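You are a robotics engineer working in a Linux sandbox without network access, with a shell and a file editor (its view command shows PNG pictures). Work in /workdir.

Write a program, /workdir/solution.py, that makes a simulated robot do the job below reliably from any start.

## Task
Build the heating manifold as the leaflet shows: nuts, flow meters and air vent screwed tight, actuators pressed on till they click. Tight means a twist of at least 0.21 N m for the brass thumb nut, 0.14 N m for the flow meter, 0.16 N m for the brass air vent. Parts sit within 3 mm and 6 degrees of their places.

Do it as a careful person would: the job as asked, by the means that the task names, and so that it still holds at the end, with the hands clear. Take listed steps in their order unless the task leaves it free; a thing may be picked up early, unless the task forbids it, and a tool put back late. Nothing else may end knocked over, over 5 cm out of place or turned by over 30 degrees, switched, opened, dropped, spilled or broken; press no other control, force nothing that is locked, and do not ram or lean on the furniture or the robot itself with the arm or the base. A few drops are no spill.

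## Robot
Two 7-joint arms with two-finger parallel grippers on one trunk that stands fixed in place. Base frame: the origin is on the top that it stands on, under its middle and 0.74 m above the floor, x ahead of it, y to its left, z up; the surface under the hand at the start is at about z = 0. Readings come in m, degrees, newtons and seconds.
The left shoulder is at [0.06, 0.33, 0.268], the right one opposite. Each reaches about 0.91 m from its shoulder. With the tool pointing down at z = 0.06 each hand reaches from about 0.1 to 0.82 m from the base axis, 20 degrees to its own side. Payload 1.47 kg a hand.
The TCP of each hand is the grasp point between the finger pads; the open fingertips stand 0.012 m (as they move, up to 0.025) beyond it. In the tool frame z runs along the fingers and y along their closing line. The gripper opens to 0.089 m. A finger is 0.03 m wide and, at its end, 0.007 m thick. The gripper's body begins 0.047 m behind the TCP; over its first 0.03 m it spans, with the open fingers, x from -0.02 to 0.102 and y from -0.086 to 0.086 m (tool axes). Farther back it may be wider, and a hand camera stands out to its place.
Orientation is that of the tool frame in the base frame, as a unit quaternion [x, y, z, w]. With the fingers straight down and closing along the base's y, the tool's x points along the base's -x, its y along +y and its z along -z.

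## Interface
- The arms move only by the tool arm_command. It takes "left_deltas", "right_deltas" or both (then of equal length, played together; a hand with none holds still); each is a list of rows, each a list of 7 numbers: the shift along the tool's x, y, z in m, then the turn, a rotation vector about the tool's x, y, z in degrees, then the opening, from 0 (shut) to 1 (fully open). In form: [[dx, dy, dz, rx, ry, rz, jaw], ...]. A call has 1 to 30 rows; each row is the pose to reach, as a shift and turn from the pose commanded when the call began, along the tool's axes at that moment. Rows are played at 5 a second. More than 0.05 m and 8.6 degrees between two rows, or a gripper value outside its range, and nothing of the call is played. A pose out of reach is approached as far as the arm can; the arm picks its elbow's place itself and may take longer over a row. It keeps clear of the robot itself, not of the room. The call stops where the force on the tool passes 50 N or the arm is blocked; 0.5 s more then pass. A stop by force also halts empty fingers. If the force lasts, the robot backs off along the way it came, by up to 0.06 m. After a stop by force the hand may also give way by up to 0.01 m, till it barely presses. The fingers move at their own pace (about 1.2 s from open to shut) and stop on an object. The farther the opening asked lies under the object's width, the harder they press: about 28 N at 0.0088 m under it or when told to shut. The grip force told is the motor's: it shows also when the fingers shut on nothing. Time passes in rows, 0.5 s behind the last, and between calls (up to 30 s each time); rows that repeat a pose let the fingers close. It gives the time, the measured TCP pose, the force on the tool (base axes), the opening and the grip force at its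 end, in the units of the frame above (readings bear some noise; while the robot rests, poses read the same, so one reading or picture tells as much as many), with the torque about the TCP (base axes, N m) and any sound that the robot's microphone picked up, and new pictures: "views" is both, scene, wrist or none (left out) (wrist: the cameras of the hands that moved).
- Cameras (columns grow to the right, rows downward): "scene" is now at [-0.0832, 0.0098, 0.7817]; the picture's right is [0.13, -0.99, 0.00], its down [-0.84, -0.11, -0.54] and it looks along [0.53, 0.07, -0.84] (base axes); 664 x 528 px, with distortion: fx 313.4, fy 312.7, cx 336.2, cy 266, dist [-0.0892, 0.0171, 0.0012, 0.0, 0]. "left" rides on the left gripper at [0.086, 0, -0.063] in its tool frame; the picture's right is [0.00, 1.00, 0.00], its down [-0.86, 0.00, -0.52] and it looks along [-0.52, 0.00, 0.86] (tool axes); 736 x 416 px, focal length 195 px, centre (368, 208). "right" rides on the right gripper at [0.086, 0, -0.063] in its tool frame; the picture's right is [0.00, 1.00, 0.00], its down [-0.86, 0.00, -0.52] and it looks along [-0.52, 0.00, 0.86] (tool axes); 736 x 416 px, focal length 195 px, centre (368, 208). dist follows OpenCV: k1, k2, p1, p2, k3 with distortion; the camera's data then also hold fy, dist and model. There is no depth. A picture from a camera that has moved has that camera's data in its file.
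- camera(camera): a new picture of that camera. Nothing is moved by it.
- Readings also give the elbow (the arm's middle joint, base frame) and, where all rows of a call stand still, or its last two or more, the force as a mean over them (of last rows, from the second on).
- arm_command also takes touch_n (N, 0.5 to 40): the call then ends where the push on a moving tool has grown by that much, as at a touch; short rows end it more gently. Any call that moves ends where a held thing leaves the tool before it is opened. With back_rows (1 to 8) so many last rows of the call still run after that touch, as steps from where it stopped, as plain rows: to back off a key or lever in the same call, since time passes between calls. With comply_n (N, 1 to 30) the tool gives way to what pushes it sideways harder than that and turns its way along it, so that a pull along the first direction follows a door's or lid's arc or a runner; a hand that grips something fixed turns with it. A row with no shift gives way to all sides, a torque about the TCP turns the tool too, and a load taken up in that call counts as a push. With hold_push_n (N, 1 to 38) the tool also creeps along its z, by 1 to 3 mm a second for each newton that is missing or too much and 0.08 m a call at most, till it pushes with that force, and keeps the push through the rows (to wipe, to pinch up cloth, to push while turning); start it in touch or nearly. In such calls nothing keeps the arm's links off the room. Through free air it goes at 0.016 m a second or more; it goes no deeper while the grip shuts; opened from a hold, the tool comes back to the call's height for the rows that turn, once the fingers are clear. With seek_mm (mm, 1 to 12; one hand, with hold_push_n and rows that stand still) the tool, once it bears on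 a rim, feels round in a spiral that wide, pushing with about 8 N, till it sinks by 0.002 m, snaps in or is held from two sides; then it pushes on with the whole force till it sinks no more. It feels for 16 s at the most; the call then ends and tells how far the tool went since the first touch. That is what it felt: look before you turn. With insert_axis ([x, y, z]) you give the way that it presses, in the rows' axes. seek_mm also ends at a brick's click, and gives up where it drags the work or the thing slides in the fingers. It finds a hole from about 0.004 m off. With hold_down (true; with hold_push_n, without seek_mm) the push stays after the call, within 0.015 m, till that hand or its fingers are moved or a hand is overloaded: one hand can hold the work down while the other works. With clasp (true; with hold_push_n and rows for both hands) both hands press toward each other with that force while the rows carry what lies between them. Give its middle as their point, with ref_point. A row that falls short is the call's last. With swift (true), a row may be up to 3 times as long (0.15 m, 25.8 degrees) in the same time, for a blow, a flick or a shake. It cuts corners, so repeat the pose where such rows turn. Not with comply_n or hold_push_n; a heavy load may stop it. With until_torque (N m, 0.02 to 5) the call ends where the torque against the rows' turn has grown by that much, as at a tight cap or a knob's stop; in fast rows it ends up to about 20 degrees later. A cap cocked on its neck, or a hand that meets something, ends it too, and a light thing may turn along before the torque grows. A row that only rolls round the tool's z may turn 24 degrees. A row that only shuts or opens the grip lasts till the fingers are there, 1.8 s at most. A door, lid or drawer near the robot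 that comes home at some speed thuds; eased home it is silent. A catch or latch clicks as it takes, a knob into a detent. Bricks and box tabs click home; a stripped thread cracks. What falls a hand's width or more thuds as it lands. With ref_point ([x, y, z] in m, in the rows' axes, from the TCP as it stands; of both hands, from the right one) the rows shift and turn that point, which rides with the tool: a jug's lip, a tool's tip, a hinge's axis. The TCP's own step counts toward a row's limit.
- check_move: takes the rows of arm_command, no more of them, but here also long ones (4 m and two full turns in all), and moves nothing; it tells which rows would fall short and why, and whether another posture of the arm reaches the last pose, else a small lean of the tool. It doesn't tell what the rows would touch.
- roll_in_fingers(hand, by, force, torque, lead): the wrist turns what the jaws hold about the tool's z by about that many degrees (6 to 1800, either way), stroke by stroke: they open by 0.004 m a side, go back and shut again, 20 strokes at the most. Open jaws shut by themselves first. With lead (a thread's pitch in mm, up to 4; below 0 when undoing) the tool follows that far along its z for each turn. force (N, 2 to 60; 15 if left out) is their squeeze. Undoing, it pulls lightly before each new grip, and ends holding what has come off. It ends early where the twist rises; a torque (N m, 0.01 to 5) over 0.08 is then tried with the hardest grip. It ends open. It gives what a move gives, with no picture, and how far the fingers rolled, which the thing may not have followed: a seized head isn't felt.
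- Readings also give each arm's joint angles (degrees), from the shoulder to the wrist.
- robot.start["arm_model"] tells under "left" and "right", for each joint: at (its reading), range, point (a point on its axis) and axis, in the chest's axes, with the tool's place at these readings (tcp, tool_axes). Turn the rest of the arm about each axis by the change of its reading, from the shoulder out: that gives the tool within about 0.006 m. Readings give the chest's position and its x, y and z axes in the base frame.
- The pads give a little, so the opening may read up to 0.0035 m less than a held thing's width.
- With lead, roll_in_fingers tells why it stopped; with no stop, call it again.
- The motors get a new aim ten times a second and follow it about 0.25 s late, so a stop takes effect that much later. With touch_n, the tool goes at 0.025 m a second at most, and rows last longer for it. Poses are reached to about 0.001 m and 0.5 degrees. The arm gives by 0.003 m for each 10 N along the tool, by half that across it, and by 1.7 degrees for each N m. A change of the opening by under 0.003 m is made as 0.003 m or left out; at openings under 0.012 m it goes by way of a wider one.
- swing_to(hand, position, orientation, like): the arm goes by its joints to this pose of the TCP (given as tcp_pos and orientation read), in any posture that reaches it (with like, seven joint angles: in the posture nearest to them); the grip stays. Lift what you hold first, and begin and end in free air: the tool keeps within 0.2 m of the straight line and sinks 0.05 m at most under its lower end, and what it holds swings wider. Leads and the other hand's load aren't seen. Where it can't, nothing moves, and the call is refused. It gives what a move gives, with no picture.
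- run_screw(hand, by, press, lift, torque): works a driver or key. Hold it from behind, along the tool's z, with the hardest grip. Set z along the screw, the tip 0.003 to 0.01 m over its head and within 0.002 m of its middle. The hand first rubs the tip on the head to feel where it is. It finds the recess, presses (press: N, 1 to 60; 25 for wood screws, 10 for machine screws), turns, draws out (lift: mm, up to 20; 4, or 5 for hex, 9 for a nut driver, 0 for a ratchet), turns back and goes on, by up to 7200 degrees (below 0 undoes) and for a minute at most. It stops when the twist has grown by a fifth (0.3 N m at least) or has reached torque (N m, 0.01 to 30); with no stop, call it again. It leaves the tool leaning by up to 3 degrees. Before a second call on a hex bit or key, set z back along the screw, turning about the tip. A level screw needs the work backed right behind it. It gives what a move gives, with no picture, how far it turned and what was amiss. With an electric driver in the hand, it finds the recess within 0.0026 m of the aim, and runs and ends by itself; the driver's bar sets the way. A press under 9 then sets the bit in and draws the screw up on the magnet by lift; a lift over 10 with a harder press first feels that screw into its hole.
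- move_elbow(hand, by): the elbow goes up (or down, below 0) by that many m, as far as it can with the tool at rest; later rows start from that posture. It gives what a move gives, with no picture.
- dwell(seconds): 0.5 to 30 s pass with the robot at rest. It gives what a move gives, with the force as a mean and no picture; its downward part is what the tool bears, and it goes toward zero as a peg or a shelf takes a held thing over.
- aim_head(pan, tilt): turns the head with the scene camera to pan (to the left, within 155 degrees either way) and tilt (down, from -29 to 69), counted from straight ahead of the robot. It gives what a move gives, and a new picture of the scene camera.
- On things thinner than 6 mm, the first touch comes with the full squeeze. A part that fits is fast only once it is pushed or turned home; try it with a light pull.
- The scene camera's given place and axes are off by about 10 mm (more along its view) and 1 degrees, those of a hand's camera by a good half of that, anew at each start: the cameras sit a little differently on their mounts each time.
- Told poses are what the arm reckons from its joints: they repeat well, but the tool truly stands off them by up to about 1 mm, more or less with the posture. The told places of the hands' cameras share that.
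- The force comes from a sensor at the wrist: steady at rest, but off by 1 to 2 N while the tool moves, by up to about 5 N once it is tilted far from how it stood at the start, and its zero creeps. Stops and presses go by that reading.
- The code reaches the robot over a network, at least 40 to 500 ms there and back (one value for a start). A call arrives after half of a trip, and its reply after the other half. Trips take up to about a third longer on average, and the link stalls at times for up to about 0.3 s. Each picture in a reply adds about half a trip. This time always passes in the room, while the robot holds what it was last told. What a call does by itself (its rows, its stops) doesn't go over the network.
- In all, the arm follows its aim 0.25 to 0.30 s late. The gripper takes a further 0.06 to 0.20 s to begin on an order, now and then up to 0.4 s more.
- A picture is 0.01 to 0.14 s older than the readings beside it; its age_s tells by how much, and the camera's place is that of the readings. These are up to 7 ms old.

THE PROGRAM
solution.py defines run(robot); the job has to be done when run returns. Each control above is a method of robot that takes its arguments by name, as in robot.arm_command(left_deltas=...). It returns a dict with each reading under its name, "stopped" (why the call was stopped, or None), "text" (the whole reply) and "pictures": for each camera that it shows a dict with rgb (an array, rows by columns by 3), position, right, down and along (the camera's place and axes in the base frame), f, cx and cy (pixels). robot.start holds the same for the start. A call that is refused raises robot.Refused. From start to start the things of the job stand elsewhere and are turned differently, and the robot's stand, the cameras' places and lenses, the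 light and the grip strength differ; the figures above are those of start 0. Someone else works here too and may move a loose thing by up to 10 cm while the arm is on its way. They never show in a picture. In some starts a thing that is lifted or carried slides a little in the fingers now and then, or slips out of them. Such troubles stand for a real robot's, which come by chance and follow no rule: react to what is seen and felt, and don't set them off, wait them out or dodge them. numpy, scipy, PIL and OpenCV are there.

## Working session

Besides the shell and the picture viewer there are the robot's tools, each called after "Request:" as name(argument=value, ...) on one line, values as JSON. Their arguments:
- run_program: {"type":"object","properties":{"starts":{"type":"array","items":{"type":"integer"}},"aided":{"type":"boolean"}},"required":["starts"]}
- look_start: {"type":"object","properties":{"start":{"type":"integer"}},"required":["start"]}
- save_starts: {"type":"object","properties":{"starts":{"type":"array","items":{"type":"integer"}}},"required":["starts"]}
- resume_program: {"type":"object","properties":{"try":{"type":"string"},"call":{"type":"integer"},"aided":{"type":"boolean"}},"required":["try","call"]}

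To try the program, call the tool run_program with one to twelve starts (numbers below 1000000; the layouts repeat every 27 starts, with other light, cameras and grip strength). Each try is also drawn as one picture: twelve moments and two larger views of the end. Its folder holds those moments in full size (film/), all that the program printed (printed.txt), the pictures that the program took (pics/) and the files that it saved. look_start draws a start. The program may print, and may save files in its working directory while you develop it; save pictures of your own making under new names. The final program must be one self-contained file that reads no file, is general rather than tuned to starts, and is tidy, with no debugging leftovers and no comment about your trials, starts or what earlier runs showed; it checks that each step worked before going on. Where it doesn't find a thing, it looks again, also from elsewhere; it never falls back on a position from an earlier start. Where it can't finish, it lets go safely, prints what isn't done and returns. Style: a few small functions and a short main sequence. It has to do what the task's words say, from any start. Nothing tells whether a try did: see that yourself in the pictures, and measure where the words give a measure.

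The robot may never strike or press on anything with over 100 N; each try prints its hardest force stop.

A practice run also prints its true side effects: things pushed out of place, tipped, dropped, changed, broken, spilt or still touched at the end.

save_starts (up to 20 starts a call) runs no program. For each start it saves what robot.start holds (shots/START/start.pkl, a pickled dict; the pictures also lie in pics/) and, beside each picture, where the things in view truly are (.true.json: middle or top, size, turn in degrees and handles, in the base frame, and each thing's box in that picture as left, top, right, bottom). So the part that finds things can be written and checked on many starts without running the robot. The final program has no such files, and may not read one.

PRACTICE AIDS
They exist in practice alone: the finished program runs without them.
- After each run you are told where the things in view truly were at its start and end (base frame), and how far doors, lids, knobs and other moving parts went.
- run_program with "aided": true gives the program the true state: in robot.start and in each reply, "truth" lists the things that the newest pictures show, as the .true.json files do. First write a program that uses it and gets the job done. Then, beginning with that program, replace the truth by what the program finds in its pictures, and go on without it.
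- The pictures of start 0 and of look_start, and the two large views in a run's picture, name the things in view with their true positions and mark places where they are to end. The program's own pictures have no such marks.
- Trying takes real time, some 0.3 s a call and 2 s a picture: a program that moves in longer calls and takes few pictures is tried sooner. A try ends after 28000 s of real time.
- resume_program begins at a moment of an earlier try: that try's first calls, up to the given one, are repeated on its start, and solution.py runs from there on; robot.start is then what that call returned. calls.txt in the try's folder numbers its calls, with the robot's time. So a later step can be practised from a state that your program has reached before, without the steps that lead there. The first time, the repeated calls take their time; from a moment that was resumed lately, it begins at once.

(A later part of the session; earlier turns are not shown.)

```bash
cd /workdir; cat dev/p3_arm.py
```

```text
# ---------------------------------------------------------------- arms

MARGINS, WIDE_BERTH = np.array([8, 8, 8, 5.5, 8, 8, 8]), 1.1

# Points of the hand and wrist, each with the distance that the robot keeps it from its post, its columns and its shoulders.
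KEEP_OFF = np.array([[0, 27, 15, 73, 99, 0], [0, -27, 15, 73, 99, 0], [0, 45, -23, 80, 109, 0], [0, -45, -23, 80, 109, 0],
                     [89, 0, -70, 56, 85, 135], [0, 0, -130, 94, 121, 190], [0, 0, -180, 94, 121, 196], [0, 0, -250, 75, 100, 175]]) * MM


def clear_of_robot(tool, share=1.0):
    x, y, z = tool(KEEP_OFF[:, :3]).T
    aside = np.hypot(x - 0.06, np.abs(y) - 0.33)
    return (np.c_[np.hypot(x, y), aside, np.hypot(aside, np.maximum(0.268 - z, 0))] > share * KEEP_OFF[:, 3:]).all()


class Kinematics:
    def __init__(self, start, side):
        model, chest = start["arm_model"][side], np.array(start["chest position"])
        self.zero, self.limits = np.array(model["at"]), np.array(model["range"])
        self.points, self.axes = np.array(model["point"]) + chest, unit(np.array(model["axis"]))
        self.tool = Pose(model["tcp"] + chest, Rotation.from_matrix(np.array(model["tool_axes"]).T).as_matrix())

    def forward(self, joints):
        """The tool's pose, and a point and the axis of each joint."""
        R, t, points, axes = np.eye(3), np.zeros(3), [], []
        for point, axis, by in zip(self.points, self.axes, np.radians(joints - self.zero)):
            points.append(R @ point + t)
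            axes.append(R @ axis)
            M = cv2.Rodrigues(axis * by)[0]
            t, R = t + R @ (point - M @ point), R @ M
        return Pose(t, R) @ self.tool, np.array(points), np.array(axes)

    def solve(self, pose, joints):
        """Joint angles near the given ones, elbow up, that reach the pose; None if there are none."""
        for k in range(40):
            tool, points, axes = self.forward(joints)
            error = np.r_[pose.p - tool.p, 0.2 * rotvec(pose.R @ tool.R.T)]
            if k > 8 and np.linalg.norm(error) < 2e-4:
                return joints
            J = np.vstack([np.cross(axes, tool.p - points).T, 0.2 * axes.T])
            inverse = J.T @ np.linalg.inv(J @ J.T + 1e-4 * np.eye(6))
            upright = -0.5 * np.radians(joints[2]) * np.eye(7)[2] * (k < 8)
            step = inverse @ (error - J @ upright) + upright
            step *= min(1.0, 0.5 / (np.abs(step).max() + 1e-9))
            joints = np.clip(joints + np.degrees(step), self.limits[:, 0] + MARGINS, self.limits[:, 1] - MARGINS)
        return None

    def wrist(self, pose):
        """About where the wrist's middle stands from the shoulder: behind the tool and a little to the robot's side."""
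        behind = pose.p - 0.246 * pose.axis - self.points[0]
        across = np.array([-behind[1], behind[0], 0])
        return behind - 0.076 * unit(np.cross(pose.axis, across))

    def within_reach(self, pose):
        wrist = self.wrist(pose)
        return 0.145 < np.linalg.norm(wrist) < 0.63 and wrist[:2] @ (pose.p - self.points[0])[:2] > 0

    def eased(self, pose):
        """The pose, shifted level till the arm is neither cramped nor stretched, and well clear of the robot."""
        x, y, z = self.wrist(pose)
        level = np.clip(np.hypot(x, y), *np.sqrt(np.maximum(np.array([0.19, 0.6]) ** 2 - z * z, 0)))
        pose = pose.shifted(unit(np.array([x, y, 0])) * (level - np.hypot(x, y)))
        return next((other for other in (pose.shifted(X * by) for by in np.arange(0, 0.12, 0.005)) if clear_of_robot(other, WIDE_BERTH)), pose)

    def postures(self, pose):
        """The postures, with the elbow up if may be, that reach the pose."""
        wrist = pose.p - 0.25 * pose.axis - self.points[0]
        swivel = np.degrees(np.arctan2(wrist[1], wrist[0])) * np.sign(self.axes[0, 2])
        found = []
        for roll in (-110.0, 0.0, 110.0):
            joints = self.solve(pose, np.array([swivel, 0, 0, 110, 0, 75, roll]))
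            if joints is not None and all(np.abs(joints - other).max() > 20 for other in found):
                found.append(joints)
        return found

    @staticmethod
    def unmirrored(joints):
        """The shoulder has two sets of angles for each posture; this is the one with the upper arm twisted less."""
        swivel, lift, twist = joints[:3]
        return np.r_[swivel % 360 - 180, -lift, twist % 360 - 180, joints[3:]] if abs(twist) > 90 else joints

    @staticmethod
    def plain(joints):
        return abs(joints[2]) < 45 and abs(joints[4]) < 125 and joints[5] > 5


class Arm:
    def __init__(self, robot, side):
        self.robot, self.side, self.sign = robot, side, 1 if side == "left" else -1
        self.kinematics = Kinematics(robot.start, side)
        self.mount, self.opening = Pose(), FULL_OPEN
        self.held, self.grasp, self.held_width, self.hanging = None, None, 0.0, Z
        self.snaps, self.failed = 0, []
        self.home = Pose([0.16, 0.55 * self.sign, 0.3], pointing_down(180))
        self.take_stock()

    def ask(self, control, **arguments):
        try:
            return getattr(self.robot, control)(**arguments)
        except self.robot.Refused as refusal:
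            raise Trouble(f"{control} was refused: {refusal}")

    def call(self, control, **arguments):
        """Uses a control and takes in its readings; returns why it stopped, or None."""
        self.reply = self.ask(control, **arguments)
        value = lambda name: np.array(self.reply[f"{self.side}_{name}"], float)
        self.pose = Pose(value("tcp_pos"), Rotation.from_quat(value("orientation")).as_matrix())
        self.joints, self.force, self.width = Kinematics.unmirrored(value("joint angles")), value("ft_force"), float(value("grip_width"))
        self.snaps += any(sound in self.reply.get("heard", "") for sound in ("snap", "click"))
        if self.held and self.width < self.held_width - 4 * MM:
            kind, self.aim, self.held_width = self.held.kind, self.pose, self.width
            self.held = self.held if self.width > self.opening + 2.5 * MM else None
            raise Trouble(f"the {kind} slipped")
        return self.reply["stopped"]

    def look(self):
        return Picture(self.ask("camera", camera=self.side)["pictures"][self.side], self.width, self.mount)

    def downward(self):
        """The way in which a part would slide between the pads, in the tool's axes."""
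        return unit(-self.pose.R[2] * [1, 0, 1])

    def play(self, poses, **options):
        """Plays the poses as rows; returns why it stopped early, or None."""
        while poses:
            batch, poses = poses[:30], poses[30:]
            steps = [self.aim.step_to(pose) for pose in batch]
            rows = [[*s[:3].tolist(), *np.degrees(s[3:]).tolist(), self.opening / FULL_OPEN] for s in steps]
            stopped = self.call("arm_command", **{f"{self.side}_deltas": rows}, **options)
            off = batch[-1].step_to(self.pose)
            if stopped or "hold_push_n" in options or np.linalg.norm(off[:3]) > 5 * MM or np.linalg.norm(off[3:]) > 0.06:
                self.aim = self.pose
                return stopped or (None if "hold_push_n" in options else "it fell short")
            self.aim = batch[-1].nudged(0.3 * off)
        return None

    def line(self, goal, step=0.04, start=None):
        start = start or self.aim
        turn = rotvec(start.R.T @ goal.R)
        count = int(max(np.linalg.norm(goal.p - start.p) / step, np.degrees(np.linalg.norm(turn)) / 8)) + 1
        return [Pose(start.p + (goal.p - start.p) * k / count, start.R @ cv2.Rodrigues(turn * k / count)[0])
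                for k in range(1, count + 1)]

    def follow(self, path):
        if why := self.play(path + path[-1:]):
            self.failed.append(path[-1])
            raise Trouble(f"the {self.side} arm was held up: {why}")

    def move(self, goal, step=0.03):
        self.follow(self.line(goal, step))

    def rise(self, by):
        """Goes straight up by so much, or as far as it can."""
        self.play(self.line(self.aim.shifted(Z * by), 0.01))

    def feel(self, goal, force, step=0.004):
        """Goes slowly towards the goal till something pushes back; returns how far short of it that was."""
        self.play(self.line(goal, step) + [goal], touch_n=force)
        return np.linalg.norm(goal.p - self.pose.p)

    def grip(self, opening):
        self.opening = float(np.clip(opening, 0, FULL_OPEN))
        self.play([self.aim])

    def let_go(self, spare=0.012, rise=0.06):
        """Opens the fingers by so much and draws back along them."""
        self.held = None
        self.grip(self.width + spare)
        self.play(self.line(self.aim.back(rise), 0.02))

    def parked(self):
        return np.linalg.norm(self.aim.p - self.home.p) < 0.02

    def take_stock(self):
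        """Finds out where the hand stands, and whether it still holds its part."""
        self.call("dwell", seconds=0.5)
        self.aim = self.pose

    def effort(self, pose):
        """A rough cost of working at this pose: far over on the other side, turned a long way, or where it failed before."""
        failures = sum(np.linalg.norm(pose.p - old.p) < 0.03 and (pose.R * old.R).sum() > 2.85 for old in self.failed)
        return 100 * max(0.0, 0.05 - self.sign * pose.p[1]) + 4 * np.linalg.norm(rotvec(self.aim.R.T @ pose.R)) + 60 * failures

    def strain(self, pose, back=0.0):
        """The cost of working near the end of the wrist's turn, at the pose and so far behind it; None if out of reach."""
        if not (clear_of_robot(pose) and clear_of_robot(pose.back(back))):
            return None
        pairs = [(joints, self.kinematics.solve(pose.back(back), joints)) for joints in filter(Kinematics.plain, self.kinematics.postures(pose))]
        return min((1.5 * max(0, abs(near[6]) - 145, abs(far[6]) - 145) for near, far in pairs if far is not None), default=None)

    def followable(self, poses, joints):
        """How many of the poses the arm can follow from these joint angles on, and its angles then."""
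        for count, pose in enumerate(poses):
            if (further := self.kinematics.solve(pose, joints)) is None or not clear_of_robot(pose, WIDE_BERTH if pose.p[2] > 0.1 else 1.0):
                return count, joints
            joints = further
        return len(poses), joints

    def bulk(self):
        """Points of the hand and its load, in the tool's frame."""
        hand = hand_for(Pose(), min(self.width, self.opening), abs(self.width - self.opening))
        return np.vstack([body.corners for body in (hand, self.held) if body])

    def turning(self, poses, begin, end):
        """A path through the poses' places on which the tool turns as it would if the joints went evenly from begin to end."""
        places, path, bulk = np.array([pose.p for pose in poses]), poses[:1], self.bulk()
        lowest = min((bulk @ pose.R[2]).min() for pose in (poses[0], poses[-1]))
        count = int(max(np.abs(end - begin).max() / 7, len(poses) - 1))
        for share in np.arange(1, count) / count:
            place = [np.interp(share, np.linspace(0, 1, len(places)), column) for column in places.T]
            R = self.kinematics.forward(begin + (end - begin) * share)[0].R
            pose = Pose(place, R).shifted(Z * max(0.0, lowest - (bulk @ R[2]).min()))
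            path += self.line(self.kinematics.eased(pose), 0.045, path[-1])
        return path[1:] + self.line(poses[-1], 0.045, path[-1])

    def through(self, *stops):
        return [stops[0]] + [pose for a, b in zip(stops, stops[1:]) if np.linalg.norm(a.p - b.p) > MM for pose in self.line(b, start=a)]

    def route(self, goal):
        """The corners of the way to the goal; a long way or a wide turn is made where the arm is neither cramped nor stretched."""
        if np.linalg.norm(self.aim.p - goal.p) < 0.15 and np.linalg.norm(rotvec(self.aim.R.T @ goal.R)) < 0.6:
            return [self.aim, self.aim, goal, goal]
        roomy = lambda pose: Pose([max(pose.p[0], 0.3), self.sign * max(self.sign * pose.p[1], -0.15), pose.p[2]], pose.R)
        return [self.aim, roomy(self.aim), roomy(goal), goal]

    def legs(self, goal, height):
        """The way to the goal in three legs (up and out, across, down), and the joint angles at the end of the second."""
        postures = self.kinematics.postures(goal)
        if not postures:
            self.failed.append(goal)
            raise Trouble(f"out of the {self.side} arm's reach")
        joints = min(postures, key=lambda other: (not Kinematics.plain(other), np.abs(other - self.joints).max()))
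        up, first, last, over = (pose.shifted(Z * max(0, height - pose.p[2])) for pose in self.route(goal))
        leaving, arriving = self.through(self.aim, up, first), self.through(goal, over, last)
        (out, begin), (back, end) = self.followable(leaving[1:], self.joints), self.followable(arriving[1:], joints)
        crossing = leaving[out:] + self.through(first, last)[1:-1] + arriving[back:][::-1]
        return leaving[1:out + 1], self.turning(crossing, begin, end), arriving[:back][::-1], end

    def swing(self, goal, height):
        """Works the hand loose where it got stuck and swings it over by its joints; returns the rest of the way to the goal."""
        for way in (Z, self.sign * Y, X):
            self.feel(self.aim.shifted(0.06 * way), 6, 0.01)
            _, across, down, end = self.legs(goal, max(height, 0.15) + 0.06)
            with contextlib.suppress(self.robot.Refused):
                self.robot.swing_to(hand=self.side, position=across[-1].p.tolist(), like=end.tolist(),
                                    orientation=Rotation.from_matrix(across[-1].R).as_quat().tolist())
                self.take_stock()
                return self.line(across[-1]) + down
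        raise Trouble(f"the {self.side} arm is stuck")

    def travel(self, goal, height):
        """Rises to the height, crosses over, and comes down."""
        if abs(self.joints[2]) > 50 and abs(self.joints[1]) > 15:
            self.call("move_elbow", hand=self.side, by=0.2)
        out, across, down, _ = self.legs(goal, height)
        first, rest = (out + across + down, []) if len(across) < 8 else (out + across, down)
        if why := self.play(first + first[-1:]):
            note("STUCK", self.side, self.pose.p / MM, self.joints, "for", goal.p / MM, why)
            self.failed.append(goal)
            if "force" in why:
                raise Trouble(f"the {self.side} arm met something")
            rest = self.swing(goal, height)
        if rest:
            self.follow(rest)
```

```bash
cd /workdir; cat dev/p4_plan.py
```

```text
# ---------------------------------------------------------------- grasps

# Where round parts can be held: the height on their axis, their width there, how far the fingertips should pass that
# place and how far at least, the least and greatest slant of the tool (0 is from the part's top, 90 from its side), and
# how far that place may lie off the middle of the pads. A part is mounted from the first of its holds.
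HOLDS = {
    "nut": [(9.7, 28, 5, -0.5, 0, 180, 10)],
    "collar": [(6.5, 30.6, 4.5, -2.5, 0, 180, 10)],
    "meter": [(21, 19, 4, 2, 0, 25, 0), (0, 25, 9, 4, 60, 120, 0), (7, 25, 9, 2, 25, 180, 10), (32, 19, 7, 3, 50, 110, 0),
              (49, 14, 6, 2, 50, 130, 10)],
    "vent": [(39, 30, 8, 4, 0, 25, 0), (12, 30, 12, 5, 60, 120, 0), (28, 30, 12, 3, 25, 180, 10), (44, 30, 12, 3, 50, 130, 0)],
    "actuator": [(38, 42, 9, 4, 0, 25, 0), (10, 42, 14, 5, 60, 120, 0), (22, 42, 14, 3, 25, 180, 10), (38, 42, 14, 3, 50, 130, 0)],
    "red thermometer": [(26, 36, 6, -1, 0, 180, 10), (6, 7, 7, 5, 150, 180, 0)],
}
HOLDS["blue thermometer"] = HOLDS["red thermometer"]
DOWN = pointing_down(0)


class Grasp:
    """The tool's pose in a part's frame. `fits` says that the part can be mounted from it, `cost` how awkward it is."""

    def __init__(self, point, R, width, bite, least, fits, cost):
        self.pose = Pose(np.array(point) * MM - R[:, 2] * (fingertip(width * MM) - bite * MM), R)
        self.width, self.leeway, self.fits, self.cost = width * MM, (bite - least) * MM, fits, cost
        self.sideways = R[2, 2] > -0.6

    def shallower(self, by):
        other = copy.copy(self)
        other.pose, other.leeway, other.cost = self.pose.back(by), self.leeway - by, self.cost + 4 * by / MM
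        other.fits = self.fits and (other.leeway > 2 * MM or by < 0.5 * MM)
        return other


def grasps(kind, up, fitting=False):
    """The ways to hold a part, or only those that it can be mounted from; `up` is given in the part's frame."""
    found = round_grasps(kind, up, fitting) if kind in ROUND else beam_grasps(kind)
    return [grasp for grasp in found if grasp.fits or not fitting]


def round_grasps(kind, up, fitting):
    lean, facing = round(angle(up, Z)), np.degrees(np.arctan2(up[1], up[0]))
    slants = {0, 12, 24} if fitting else {0, 180} | {lean + more for more in (-42, -33, -24, -12, 0, 12, 24, 33, 42)}
    length = SHAPES[kind].corners[:, 2].max() / MM
    flat = length < 35
    steepest = 54 if "thermometer" in kind else 25 if fitting or lean < 8 or not flat else -1
    for rank, (height, width, bite, least, low, high, off) in enumerate(HOLDS[kind]):
        for slant, roll, flip in itertools.product(slants, range(0, 360, 15), (0, 180)):
            R = spin(Z, facing + roll) @ spin(Y, slant) @ DOWN @ spin(Z, flip)
            if low <= slant <= high and not (flip and slant in (0, 180)) and (R[:, 2] @ up < -0.69 or fitting):
                for aside in {0, -off, off}:
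                    fits = slant <= steepest and not rank and not aside
                    cost = 1.3 * slant if fits else 25 * rank + flip / 9 + abs(aside) + 0.3 * abs(slant - 90 * (not flat))
                    cost += 1.2 * max(0, slant - 48) * (kind in RINGS)
                    yield Grasp(Z * height + R[:, 0] * aside, R, width, bite, least, fits, cost)
    for roll, flip in itertools.product(range(0, 360, 10), (0, 180)) if not flat else ():
        yield Grasp(Z * length / 2, spin(Z, facing + roll) @ spin(X, 90) @ spin(Z, flip), length, 9, 2, False, 90)


def beam_grasps(kind):
    if kind == "strap":
        holds = [(x, 5, roll, 0, 20, 5.5, -1) for x in range(-60, 61, 15) for roll in (0, 180)]
        holds += [(x, 5, roll, 0, 10, 7, 3) for x in (-30, 30) for roll in (-90, 90)]
    else:
        holds = [(x, 0, roll, 0, 32, 10, -4) for x in range(-45, 46, 15) for roll in (0, 180)]
        holds += [(0, 25, 0, turn, 16 if kind == "red bar" else 25, 4.5, 1.5) for turn in (0, 90)]
        holds += [(x, -3.5, roll, 0, 69, 13, 5) for x in (0, -12, 12, -25, 25) for roll in (-90, 90)]
    for (x, z, roll, turn, width, bite, least), slant, flip in itertools.product(holds, (0, -15, 15, -28, 28, -40, 40), (0, 180)):
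        R = spin(X, roll) @ spin(Z, turn) @ spin(Y, slant) @ DOWN @ spin(Z, flip)
        fits = roll == 0 and abs(slant) < 30 and abs(x) < 50
        yield Grasp([x, 0, z], R, width, bite, least, fits, 0.7 * abs(x) + abs(slant) + 120 * (z > 20))


def hand_for(tool, width, spare):
    return Thing("hand", tool, hand_shape(round(width, 3), round(min(width + spare, FULL_OPEN), 3)))


def gap_between(mover, points):
    """How near the points come to the moving thing, up to 20 mm."""
    points = points[np.linalg.norm(points - mover.middle, axis=1) < mover.shape.reach + 20 * MM]
    return mover.distance(points).min(initial=20 * MM)


class Bench:
    """What is known of the bench: the fixed things, the base, and the parts, loose or mounted (by their seats)."""

    def __init__(self, base):
        self.origin, self.base, self.loose, self.mounted, self.fast = base, Thing("base", base), [], {}, set()
        self.robot = Thing("robot", Pose())
        self.fixed = [self.robot, Thing("fixtures", base), Thing("leaflet", base @ Pose([0.127, 0, -0.006], spin(Y, 30)))]
        self.low, self.high = np.array([0.0, base.p[1] - 0.59]), base.p[:2] + [0.27, 0.59]

    def on_plate(self, points, margin=0.0):
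        return (np.abs(self.base.pose.local(points)[..., :2]) < np.array([0.085, 0.15]) + margin).all(-1)

    def ground(self, points, margin=0.0):
        x, y, _ = np.moveaxis(self.origin.local(points), -1, 0)
        on_mat = (x > -0.2 - margin) & (np.abs(y) < 0.43 + margin)
        return np.select([self.on_plate(points, margin), on_mat, np.abs(y) < 0.573 + margin], [PLATE_TOP, MAT_TOP, 0.0], -MM)

    def floors(self, grid):
        ground = self.ground(grid)
        return [(z, ground == z) for z in np.unique(ground) if z >= 0]

    def in_the_way(self, thing):
        """Whether a loose thing lies on the plate, or where the ends of the bars stand out over it."""
        x, y, _ = np.abs(self.base.pose.local(thing.corners)).T
        return self.on_plate(thing.middle) or ((x < 0.072) & (y < 0.166)).any()

    def due(self, kinds):
        """The loose things that may be taken next for a part of these kinds; what lies in the way comes first."""
        blocking = list(filter(self.in_the_way, self.loose))
        return [thing for thing in blocking if thing.kind not in kinds] or blocking or [thing for thing in self.loose if thing.kind in kinds]

    def mount(self, seat, lengthwise=0.0):
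        """Notes that a part is on this seat: at its final place if it is fast, else where it rests."""
        place = self.place_of(seat, JOINTS[seat.kind].rest * (seat not in self.fast))
        self.mounted[seat] = Thing(seat.kind, place @ Pose(X * lengthwise))
        self.mounted[seat].mounted = True

    def unmount(self, seat, *loose):
        del self.mounted[seat]
        self.fast.discard(seat)
        self.loose += loose

    @property
    def assembly(self):
        return [self.base, *self.mounted.values()]

    def place_of(self, seat, above=0.0):
        """The pose of a part on this seat, or so many mm above it."""
        support = next(thing for thing in self.assembly if thing.kind == seat.support)
        return support.pose @ Pose(np.array([seat.x, seat.y, seat.z + above]) * MM, spin(Z, seat.turn))

    def others(self, *but):
        return [thing for thing in self.fixed + self.assembly + self.loose if thing not in but]

    def obstacles(self, near, reach, *but):
        points = np.vstack([thing.corners for thing in self.others(*but)])
        return points[np.linalg.norm((points - near)[:, :2], axis=1) < reach]

    def headroom(self, thing):
        corners = thing.corners
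        return (corners[:, 2] - self.ground(corners, 3 * MM)).min()

    def missing(self, arms=()):
        known = self.loose + self.assembly + [arm.held for arm in arms if arm.held]
        counts = {kind: count - sum(thing.kind == kind for thing in known) for kind, count in PARTS.items()}
        return {kind: count for kind, count in counts.items() if count > 0}


def cheapest(options, *surcharges):
    """Yields the (cost, ...) options, cheapest first. Each surcharge is worked out only when needed; None rules an option out."""
    queue = [(option[0], k, 0) for k, option in enumerate(options)]
    heapq.heapify(queue)
    while queue:
        cost, k, stage = heapq.heappop(queue)
        if stage == len(surcharges):
            yield (cost, *options[k][1:])
        elif (extra := surcharges[stage](*options[k][1:])) is not None:
            heapq.heappush(queue, (cost + extra, k, stage + 1))


def crowding(gap):
    """The cost of passing this near to something; None where it would be pushed hard."""
    return None if gap < -1.5 * MM else 2.2 * max(0.0, 6 - gap / MM) ** 2


def plan_pick(bench, thing, arms, *but):
    """The best (cost, arm, grasp, spare opening) to take a loose thing with, or None."""
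    points, options = bench.obstacles(thing.middle, 0.25, thing, *but), []
    for full, spare in itertools.product(grasps(thing.kind, thing.pose.R[2]), (0.016, 0.009)):
        tool = thing.pose @ full.pose
        tilt, half = angle(tool.axis, -Z), full.width / 2
        if tilt < (60 if thing.kind in BARS else 46):
            tips = tool([[x * MM, y, fingertip(full.width)] for x in range(-15, 16, 5) for y in np.outer((-1, 1), (half, half + spare / 2 + 7 * MM)).flat])
            grasp = full.shallower(max(0.0, (bench.ground(tips, 3 * MM) + 1.8 * MM - tips[:, 2]).max() / -tool.axis[2]))
            tool = thing.pose @ grasp.pose
            for arm in arms if grasp.leeway >= 0 and clear_of_robot(tool) else ():
                if arm.kinematics.within_reach(tool):
                    options.append((grasp.cost + tilt + arm.effort(tool) + 70 * (not grasp.fits) + 12 * (spare < 0.01), arm, grasp, spare))

    def awkwardness(arm, grasp, spare):
        hand = hand_for(thing.pose @ grasp.pose, grasp.width, spare)
        return crowding(gap_between(hand, points)) if bench.headroom(hand) > MM else None

    def detour(arm, grasp, _):
        if (strain := arm.strain(thing.pose @ grasp.pose, 0.07)) is not None:
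            return strain + 60 * (grasp.sideways and not grasp.fits and not passable(thing.kind, grasp))

    return next(cheapest(options, awkwardness, detour), None)


def plan_next(bench, wanted, arms):
    """Which loose thing to take, and its plan: the easiest of the wanted ones, or a neighbour that hems one of them in."""
    options = [(plan[0], thing, plan) for thing in wanted if (plan := plan_pick(bench, thing, arms))]
    if all(cost > 240 for cost, _, _ in options):
        for thing, other in itertools.product(wanted, bench.loose):
            if other not in wanted and thing.distance(other.corners).min() < 0.03:
                if (freed := plan_pick(bench, thing, arms, other)) and (plan := plan_pick(bench, other, arms)):
                    options.append((freed[0] + 0.3 * plan[0] + 70, other, plan))
    return min(options, key=lambda option: option[0], default=(0, None, None))[1:]


def plan_push(bench, thing, arms):
    """For a thing that cannot be gripped where it lies: the arm, and where its shut fingers begin and end a push into the open."""
    points, options = bench.obstacles(thing.middle, 0.3), []
    inward = (bench.origin([-0.15, 0, 0]) - thing.middle) * [1, 1, 0]
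    for veer, heading, lean, arm in itertools.product(range(-80, 81, 20), range(0, 360, 30), (0, -20, 20, -35), arms):
        way, R = unit(spin(Z, veer) @ inward), pointing_down(heading, lean)
        behind = next(by for by in np.arange(0.02, 0.3, 0.002) if thing.distance(thing.middle - by * way) > 0.022)
        begin = Pose(thing.middle - behind * way - fingertip(0) * R[:, 2], R)
        if clear_of_robot(begin) and arm.kinematics.within_reach(begin):
            options.append((abs(veer) + abs(lean) + 30 * abs(R[:, 0] @ way) + arm.effort(begin), arm, begin, 0.06 * way))

    def low(begin, stroke):
        room = min(bench.headroom(hand_for(pose, 0, 0)) for pose in (begin, begin.shifted(stroke)))
        return begin.shifted(Z * (2.5 * MM - room))

    room = lambda arm, begin, stroke: crowding(gap_between(hand_for(low(begin, stroke), 0, 0), points))
    for _, arm, begin, stroke in cheapest(options, room, lambda arm, begin, stroke: arm.strain(low(begin, stroke), 0.06),
                                          lambda arm, begin, stroke: arm.strain(low(begin, stroke).shifted(stroke), 0.04)):
        return arm, low(begin, stroke), low(begin, stroke).shifted(stroke)
    raise Trouble(f"the {thing.kind} cannot be got at")


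def plan_approach(bench, arm, place, tool, width, turns, *but):
    """Of the given turns of a part about its axis at this place, the pose that suits the hand best; `tool` is in the part's frame."""
    points, options = bench.obstacles(place.p, 0.25, *but), []
    for turn in turns:
        goal = place @ Pose(R=spin(Z, turn))
        options.append((arm.effort(goal @ tool), goal))

    def awkwardness(goal):
        hand = hand_for(goal @ tool, width, 0.010)
        return crowding(gap_between(hand, points)) if bench.headroom(hand) > MM else None

    for _, goal in cheapest(options, awkwardness, lambda goal: arm.strain(goal @ tool, 0.06)):
        return goal
    raise Trouble(f"there is no room for the {arm.side} hand")


def plan_laying_down(bench, arm):
    """A pose for the held part on the mat, in the open and near the middle. A ring is set down as upright as may be, to fall flat."""
    points, options = bench.obstacles(bench.origin.p, 1), []
    spots = bench.origin([[x, y, 0.03] for x in np.arange(-0.165, 0.07, 0.025) for y in np.arange(-0.375, 0.38, 0.025)])
    room = np.array([np.linalg.norm((points - spot)[:, :2], axis=1).min() for spot in spots])
    costs = 1500 * np.maximum(0, 0.075 - room) + 40 * np.abs(spots[:, 1]) + 1000 * bench.on_plate(spots)
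    ring = arm.held.kind in RINGS
    for k, heading, lean in itertools.product(np.argsort(costs)[:25], range(0, 360, 45), range(-44, 45, 11) if ring else [0]):
        thing = arm.held.at(Pose(R=pointing_down(heading, lean)) @ arm.held.pose)
        thing = (lowered if ring else at_rest)(thing.moved(shift=spots[k] - thing.middle), bench.ground)
        slant = 3 * max(15, angle(thing.pose.axis, Z)) * ring + abs(lean)
        options.append((costs[k] + slant + arm.effort(thing.pose @ arm.held.pose.inv()), thing))

    def awkwardness(thing):
        hand = hand_for(thing.pose @ arm.held.pose.inv(), arm.width, 0.012)
        if not bench.in_the_way(thing) and (not ring or bench.headroom(hand) > -2 * MM):
            return crowding(min(gap_between(hand, points), gap_between(thing, points) - 4 * MM))

    for _, thing in cheapest(options, awkwardness, lambda thing: arm.strain(thing.pose @ arm.held.pose.inv(), 0.06)):
        return thing
    raise Trouble(f"there is no room to lay the {arm.held.kind} down")


def taking_grasps(kind, giving, width):
    """The grasps, best first, from which a part can be mounted and that leave room for the hand that gives it."""
    points = hand_for(giving, width, 0.012).corners
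    options = [(grasp.cost + 20 * abs(grasp.pose.R[:, 1] @ giving.R[:, 1]), grasp) for grasp in grasps(kind, -giving.axis, True)]
    options = sorted(options, key=lambda option: option[0])[:120]
    room = lambda grasp: crowding(gap_between(hand_for(grasp.pose, grasp.width, 0.014), points) + 1.5 * MM)
    return (grasp for cost, grasp in cheapest(options, room) if cost < 90)


def passable(kind, grasp):
    return grasp.sideways and kind not in RINGS and next(taking_grasps(kind, grasp.pose, grasp.width), None) is not None


def plan_handover(bench, giver, taker):
    """The taker's grasp, and the part's pose in the air where both hands can meet."""
    part, giving, options = giver.held, hand_for(giver.held.pose.inv(), giver.width, 0.012), []
    for rank, grasp in enumerate(itertools.islice(taking_grasps(part.kind, giving.pose, giver.width), 6)):
        between = unit(grasp.pose.axis - giving.pose.axis)
        below = grasp.pose.axis + giving.pose.axis
        below = unit(below if np.linalg.norm(below) > 0.3 else np.cross(between, giving.pose.R[:, 1]))
        axes = np.array([np.cross(between, below), between, below])
        movers = [part.at(Pose()), giving, hand_for(grasp.pose, grasp.width, 0.014)]
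        for roll, x in itertools.product((0, -15, 15, -30, 30, 180), (0.27, 0.33, 0.40)):
            R = spin(Y, roll) @ np.diag([-giver.sign, giver.sign, -1.0]) @ axes
            options.append((4 * rank + abs(roll) / 4 + 60 * x, grasp, Pose([x, 0, 0.12] - R @ (grasp.pose.p + giving.pose.p) / 2, R), movers))

    def raised(pose, movers):
        return pose.shifted(Z * max(lift_needed(bench, mover.at(pose @ mover.pose)) for mover in movers))

    def strain(grasp, pose, movers):
        pose = raised(pose, movers)
        costs = giver.strain(pose @ giving.pose, 0.08), taker.strain(pose @ grasp.pose, 0.07)
        return None if None in costs else sum(costs)

    for _, grasp, pose, movers in cheapest(options, strain):
        return grasp, raised(pose, movers)
    raise Trouble(f"the {part.kind} cannot be passed to the other hand")


def lift_needed(bench, mover, *but):
    """How far the thing has to rise to stand well clear over everything beneath it."""
    corners = mover.corners
    points = bench.obstacles(mover.middle, mover.shape.reach + 0.02, bench.robot, *but)
    cells = lambda p: (np.floor(p[:, :2] / 0.015) @ [1000, 1]).astype(int) + 100000
    tops = np.full(200000, PLATE_TOP)
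    for offset in (dx + dy for dx in (-1000, 0, 1000) for dy in (-1, 0, 1)):
        np.maximum.at(tops, cells(points) + offset, points[:, 2])
    return max(0.0, (tops[cells(corners)] + 0.02 - corners[:, 2]).max())


def clear_height(bench, arm, goal):
    """How high the TCP has to pass for the hand and its load to stay over everything on the way to the goal."""
    if np.linalg.norm((goal.p - arm.aim.p)[:2]) < 0.02 and np.linalg.norm(rotvec(arm.aim.R.T @ goal.R)) < 0.3:
        return 0.0
    sweep = np.vstack([arm.bulk() @ pose.R.T for pose in (arm.aim, goal)])
    low = sweep[sweep[:, 2] < sweep[:, 2].min() + 0.08]
    way = cKDTree([pose.p[:2] for pose in arm.through(*arm.route(goal))])
    points = bench.obstacles(goal.p, 2, bench.robot)
    beneath = way.query(points[:, :2])[0] < np.linalg.norm(low[:, :2], axis=1).max() + 0.02
    return points[beneath, 2].max(initial=PLATE_TOP) + 0.025 - low[:, 2].min()


def plan_overhead(arm, point, headings=range(0, 360, 15)):
    """A pose in which the hand points down at the point, turned as little as may be."""
    poses = [(lean, Pose(point, pointing_down(heading, lean))) for heading in headings for lean in (0, -25, 25)]
    for _, pose in cheapest([(arm.effort(pose) + abs(lean), pose) for lean, pose in poses], lambda pose: arm.strain(pose.back(0.1))):
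        return pose.back(0.03)
    return arm.aim


def plan_views(bench, arm, thing, tool):
    """Two tool poses to look at the thing from: one to a side of the way to the grasp (a bar is seen abreast), one on it."""
    upright, along = turn_onto(tool.axis, -Z) @ tool.R, thing.pose.R[:, 0]
    abreast = [pointing_down(np.degrees(np.arctan2(along[1], along[0])) + turn) for turn in (-90, 90) if thing.kind in BARS]
    abreast.sort(key=lambda R: arm.effort(Pose(tool.p, R)) + (arm.strain(Pose(tool.p, R).back(0.1)) or 0))

    def first_reached(offsets, *preferred):
        for R, (x, y) in itertools.product((*preferred, upright, tool.R), offsets):
            view = Pose(thing.middle + R @ [x, y, -0.1], R)
            view = view.shifted(Z * lift_needed(bench, hand_for(view, FULL_OPEN, 0)))
            if arm.strain(view) is not None:
                return [view]
        return []

    aside = first_reached([(-0.1, 0), (-0.05, 0.08), (-0.05, -0.08), (0.05, 0), (0, 0.05), (0, -0.05)], *abreast)
    return aside + (first_reached([(0, 0)]) or [tool.back(0.07)])
```

```bash
cd /workdir; cat dev/p5_work.py
```

```text
# ---------------------------------------------------------------- looking and handling

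def note(*words):
    pass


def eye_at(x, y, z, heading, lean):
    """The tool pose that puts the camera at this place."""
    R = pointing_down(heading, lean)
    return Pose(np.array([x, y, z]) - R @ CAMERA.p, R)


class Cell:
    """Both arms at the bench."""

    def __init__(self, robot):
        self.arms = [Arm(robot, "left"), Arm(robot, "right")]
        self.bench, self.busy, self.astray, self.rolled = None, self.arms[0], set(), {}

    def other(self, arm):
        return self.arms[arm is self.arms[0]]

    def go(self, arm, goal):
        """The nook between the robot's post and the other shoulder is entered and left from the front, without rising."""
        nooks = [pose for pose in (arm.aim, goal) if pose.p[0] < 0.16 and arm.sign * pose.p[1] < 0]
        for stop in [pose.shifted(X * (0.17 - pose.p[0])) for pose in nooks if len(nooks) == 1] + [goal]:
            arm.travel(stop, clear_height(self.bench, arm, stop) if self.bench else 0.3)

    def park(self, arm):
        if not arm.parked():
            self.go(arm, arm.home)

    def use(self, arm):
        self.park(self.other(arm))
        self.busy = arm
        return arm

    # ------------------------------------------------------------ looking

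    def calibrate(self, shift):
        """Each hand camera looks at the base from four sides; returns these pictures."""
        taken, bases, centre = [], [], np.array([0.4, 0.02])
        for arm in self.arms:
            pictures, arm.mount = [], Pose()
            for x, y, z, heading, lean in ((-0.12, 0, 0.3, 0, 0), (-0.02, 0.08, 0.21, -90, 12), (0.04, 0, 0.26, -180, 18), (-0.02, -0.08, 0.2, -270, 18)):
                self.use(arm).travel(eye_at(centre[0] + x + shift, centre[1] + arm.sign * y + shift, z, heading * arm.sign, lean), 0.0)
                pictures.append(arm.look())
                centre = rough_base(pictures[0]).pose.p[:2]
            arm.mount, base, miss = calibrate(pictures)
            note(arm.side, "base", base.p / MM, np.degrees(rotvec(base.R)[2]), "miss", miss, arm.mount.p / MM)
            if miss > 0.8:
                raise Trouble("the base was not seen clearly")
            for picture in pictures:
                picture.camera = picture.told @ arm.mount
            taken += pictures
            bases.append(base)
        self.bench = Bench(bases[0].nudged(bases[0].step_to(bases[1]) / 2))
        return taken

    def survey(self, shift, pictures=()):
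        """Looks over the whole bench for the loose parts."""
        pictures = list(pictures)
        for arm in (self.busy, self.other(self.busy)):
            for x, y, heading in ((0.17, 0.09, 0), (0.27, 0.27, -90), (0.17, 0.5, -45), (0.33, 0.44, -90), (0.5, 0.45, -90), (0.47, 0.25, -90)):
                view = eye_at(x + shift, arm.sign * y + shift, 0.27, heading * arm.sign, 12)
                if arm.strain(view) is not None:
                    self.use(arm).travel(view, 0.22)
                    pictures.append(arm.look())
        self.bench.loose = []
        for picture in pictures:
            picture.explain(self.bench.assembly)
        self.search(pictures, self.bench.low, self.bench.high)
        note("found", *(seen(thing) for thing in self.bench.loose), self.bench.missing(self.arms))

    def search(self, pictures, low, high):
        """Looks in the pictures for the parts whose places are not known: on the bench and, after a drop, on the assembly."""
        bench, centre = self.bench, self.bench.base.pose.p[:2]
        areas = [(bench.assembly, bench.low, bench.high, bench.floors)]
        if self.astray & set(bench.missing(self.arms)) and bench.mounted:
            areas.append(([], centre - (0.11, 0.18), centre + (0.11, 0.18), lambda grid: [(z, True) for z in np.arange(0.015, 0.115, 0.012)]))
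        for (hidden, near, far, floors), (bars, cell) in itertools.product(areas, ((True, 6 * MM), (False, 3 * MM))):
            near, far = np.maximum(low, near), np.minimum(high, far)
            while (far > near + 0.03).all() and (wanted := {kind: n for kind, n in bench.missing(self.arms).items() if (kind in BARS) == bars}):
                survey = Survey(pictures, bench.fixed + hidden + bench.loose, near, far, floors, cell)
                found = find(wanted, survey, pictures, bench.others(), bench.ground, self.astray)
                bench.loose += found
                if not found:
                    break

    def look_at(self, arm, thing, tool):
        """Two close pictures of a thing, on the way to this pose of the tool."""
        arm.opening, pictures = FULL_OPEN, []
        for view in plan_views(self.bench, arm, thing, tool):
            self.go(arm, view)
            pictures.append(arm.look())
        return pictures

    def refresh(self, pictures, centre, reach):
        """Brings the loose parts around the centre up to date; someone may have moved them."""
        bench = self.bench
        for picture in pictures:
            picture.explain(bench.assembly)
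        for old in sorted(bench.loose, key=lambda thing: thing.distance(centre)):
            others, distance = bench.others(old), old.distance(centre)
            clear = distance < 0.1 and all(picture.shows(old.corners, others).mean() > 0.7 for picture in pictures)
            if distance <= 0 or clear and (distance < 0.06 or merit(old, pictures, others) < 0):
                new = polished(old, pictures, others, bench.ground)
                bench.loose.remove(old)
                if merit(new, pictures, others) > 0:
                    bench.loose.append(new)
                else:
                    note("gone", seen(old), likeness(new, pictures, others))
        self.search(pictures, centre[:2] - reach, centre[:2] + reach)

    def track(self, pictures, near, *others):
        """Finds where the assembly stands now, as its plate is loose on the mat."""
        bench = self.bench
        things = [thing for thing in bench.assembly if thing.distance(near) < 0.06 or thing.kind == "base"]
        motion = displacement(things, pictures, [*others, *bench.others(*things)], Pose(near))
        for thing in bench.assembly:
            thing.pose = motion @ thing.pose
        note("track", (motion(near) - near)[:2] / MM, np.degrees(rotvec(motion.R)[2]), "base", bench.base.pose.p[:2] / MM,
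             *(likeness(thing, pictures, bench.others(thing)) for thing in things[:3]))

    # ------------------------------------------------------------ handling

    def pick(self, kinds):
        """Takes the easiest loose part of these kinds, or a thing that is in its way; returns the arm that holds it."""
        bench = self.bench
        for turn in range(4):
            if not (wanted := bench.due(kinds)):
                break
            thing, plan = plan_next(bench, wanted, self.arms)
            if not plan:
                self.push(wanted[turn % len(wanted)])
                continue
            arm = self.use(plan[1])
            pictures = self.look_at(arm, thing, thing.pose @ plan[2].pose)
            record("look", thing, arm)
            self.refresh(pictures, thing.middle, 0.15 + thing.shape.reach)
            for same in bench.loose:
                if same.kind == thing.kind and np.linalg.norm(same.middle - thing.middle) < 0.025:
                    if (now := plan_pick(bench, same, [arm])) and (turn or now[0] < plan[0] + 60):
                        self.take(same, *now)
                        return arm
        raise Trouble(f"no {' or '.join(kinds)} was found that can be taken")

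    def push(self, thing):
        """Has a close look at a thing that cannot be gripped, and if that is still so, pushes it towards the open."""
        for pushing in (False, True):
            arm, begin, end = plan_push(self.bench, thing, self.arms)
            if pushing:
                self.use(arm).opening = 0.0
                self.go(arm, begin.back(0.05))
                if arm.feel(begin, 5) < 3 * MM:
                    arm.feel(end, 10)
                note("push", seen(thing), (arm.pose.p - begin.p) / MM)
                arm.failed.append(begin)
                arm.play(arm.line(arm.aim.back(0.04), 0.01))
            self.refresh(self.look_at(self.use(arm), thing, begin), thing.middle, 0.15)
            thing = min(self.bench.loose, key=lambda other: np.linalg.norm(other.middle - thing.middle) + (other.kind != thing.kind))
            if plan_pick(self.bench, thing, self.arms):
                return

    def take(self, thing, cost, arm, grasp, spare):
        tool = thing.pose @ grasp.pose
        note("take", seen(thing), arm.side, "tilt", round(angle(tool.axis, -Z)), "cost", round(cost), "fits", int(grasp.fits), "spare", spare / MM)
        arm.opening = min(grasp.width + spare, FULL_OPEN)
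        self.go(arm, tool.back(0.055))
        self.bench.loose.remove(thing)
        unloaded = arm.force[2]
        self.close_on(arm, thing, grasp)
        arm.move(arm.aim.shifted(Z * 0.008), 0.004)
        if unloaded - arm.force[2] > (13 if thing.kind in BARS else 6):
            arm.failed.append(tool)
            arm.feel(arm.aim.shifted(Z * -0.008), 20)
            arm.let_go()
            raise Trouble(f"the {thing.kind} is caught on something")
        arm.move(arm.aim.shifted(Z * 0.02).back(0.04), 0.02)
        self.check_hold(arm, arm.look())

    def close_on(self, arm, thing, grasp):
        tool = thing.pose @ grasp.pose
        short = arm.feel(tool, 7)
        if short < grasp.leeway + 2 * MM:
            arm.grip(grasp.width - 0.011)
            if abs(arm.width - grasp.width + 0.5 * MM) < (6 if not grasp.fits else 4.4 if thing.kind in BARS else 3) * MM:
                miss = tool.local(arm.pose.p) * [1, 0, 1]
                arm.held, arm.grasp, arm.held_width = thing.at((grasp.pose @ Pose(miss)).inv()), grasp, arm.width
                arm.hanging = arm.downward()
                return
        arm.failed.append(tool)
        note("short", short / MM, "width", arm.width / MM, grasp.width / MM)
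        raise Trouble(f"the fingers did not close on the {thing.kind}")

    def check_hold(self, arm, picture):
        """Looks whether the part has slid in the fingers, in one of the ways that it has hung since the last look."""
        thing, ways = arm.held.at(picture.tool @ arm.held.pose), (arm.hanging, unit(arm.hanging + arm.downward()), arm.downward())
        slides = np.array([way * by * MM for way in ways for by in range(19)])
        colours, edges = likeness(thing, [picture], [], np.eye(3)[None], slides @ picture.tool.R.T)
        scores = colours + 2 * edges
        slid = scores.max() > scores[np.linalg.norm(slides, axis=1) < 3.5 * MM].max() + 0.25
        record("hold", thing, arm)
        note("hold", seen(thing), colours[0], edges[0], arm.width / MM, *(["SLID", slides[scores.argmax()] / MM, scores.max() - scores[0]] * int(slid)))
        if slid:
            arm.held.pose = arm.held.pose.shifted(0.8 * slides[scores.argmax()])
        arm.hanging = arm.downward()

    def hand_over(self, giver):
        """Passes the part to the other hand, so that it is held in a way from which it can be mounted."""
        taker = self.other(giver)
        grasp, pose = plan_handover(self.bench, giver, taker)
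        self.go(giver, pose @ giver.held.pose.inv())
        taker.opening = min(grasp.width + 0.016, FULL_OPEN)
        taker.travel((pose @ grasp.pose).back(0.07), taker.aim.p[2])
        taker.move((pose @ grasp.pose).back(0.04))
        pictures, hands = [giver.look(), taker.look()], [hand_for(arm.pose, arm.width, 0) for arm in self.arms]
        giver.take_stock()
        self.check_hold(giver, pictures[0])
        expected = giver.held.at(giver.pose @ giver.held.pose)
        record("pass", expected, giver)
        swing = min(0.06, 0.002 / expected.shape.reach)
        thing = settle(expected, pictures, hands, (0.002, 0.0005, 0.002, 0.005, swing, 0.005), giver.pose.R)
        thing = fit(thing, pictures, hands, (0.002, 0.001, 0.002, 0.005, swing, 0.005), (3, 2, 2), giver.pose.R)
        note("pass", seen(expected), "->", seen(thing), likeness(thing, pictures, hands))
        taker.move((thing.pose @ grasp.pose).back(0.04))
        self.close_on(taker, thing, grasp)
        giver.let_go(0.016, 0.08)
        self.use(taker)
        self.check_hold(taker, taker.look())
        return taker

    def fetch(self, kinds):
        """Clears the site and gets a part of these kinds into a hand, ready to be mounted; returns that arm."""
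        for _ in range(7):
            arm = next((arm for arm in self.arms if arm.held), None) or self.pick(kinds)
            checkpoint(self, "p")
            if arm.held.kind in kinds and not any(map(self.bench.in_the_way, self.bench.loose)):
                if arm.grasp.fits:
                    return arm
                if passable(arm.held.kind, arm.grasp):
                    return self.hand_over(arm)
            self.lay_down(arm)
        raise Trouble(f"no good hold was had on a {' or '.join(kinds)}")

    def lay_down(self, arm):
        thing = plan_laying_down(self.bench, self.use(arm))
        tool = thing.pose @ arm.held.pose.inv()
        self.go(arm, tool.shifted(Z * 0.025))
        arm.feel(tool.shifted(Z * -0.008), 4, 0.002)
        self.bench.loose.append(at_rest(thing, self.bench.ground))
        arm.let_go()
        note("laid down", seen(thing))

    def empty_hands(self):
        """Brings the hands into the clear, and lays down what they hold."""
        for arm in self.arms:
            arm.take_stock()
        for arm in sorted(self.arms, key=lambda arm: bool(arm.held)):
            if arm.held and not self.other(arm).held:
                arm.rise(0.055)
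                self.lay_down(arm)
            elif not arm.parked():
                arm.held = None
                arm.grip(arm.width + 0.012)
                arm.play(arm.line(arm.aim.back(0.04), 0.02))

    def recover(self):
        """After a mishap: empties the hands, and looks for what has gone astray, where it happened and around the assembly."""
        spots = [np.r_[self.busy.pose.p[:2], 0.02], *self.bench.base.pose([[0, 0.08, 0.05], [0, -0.08, 0.05]])]
        self.empty_hands()
        for spot in spots:
            if missing := self.bench.missing(self.arms):
                self.astray.update(missing)
                arm = self.use(self.busy)
                self.refresh(self.look_at(arm, Thing("nut", Pose(spot)), plan_overhead(arm, spot + Z * 0.05)), spot, 0.2)
```

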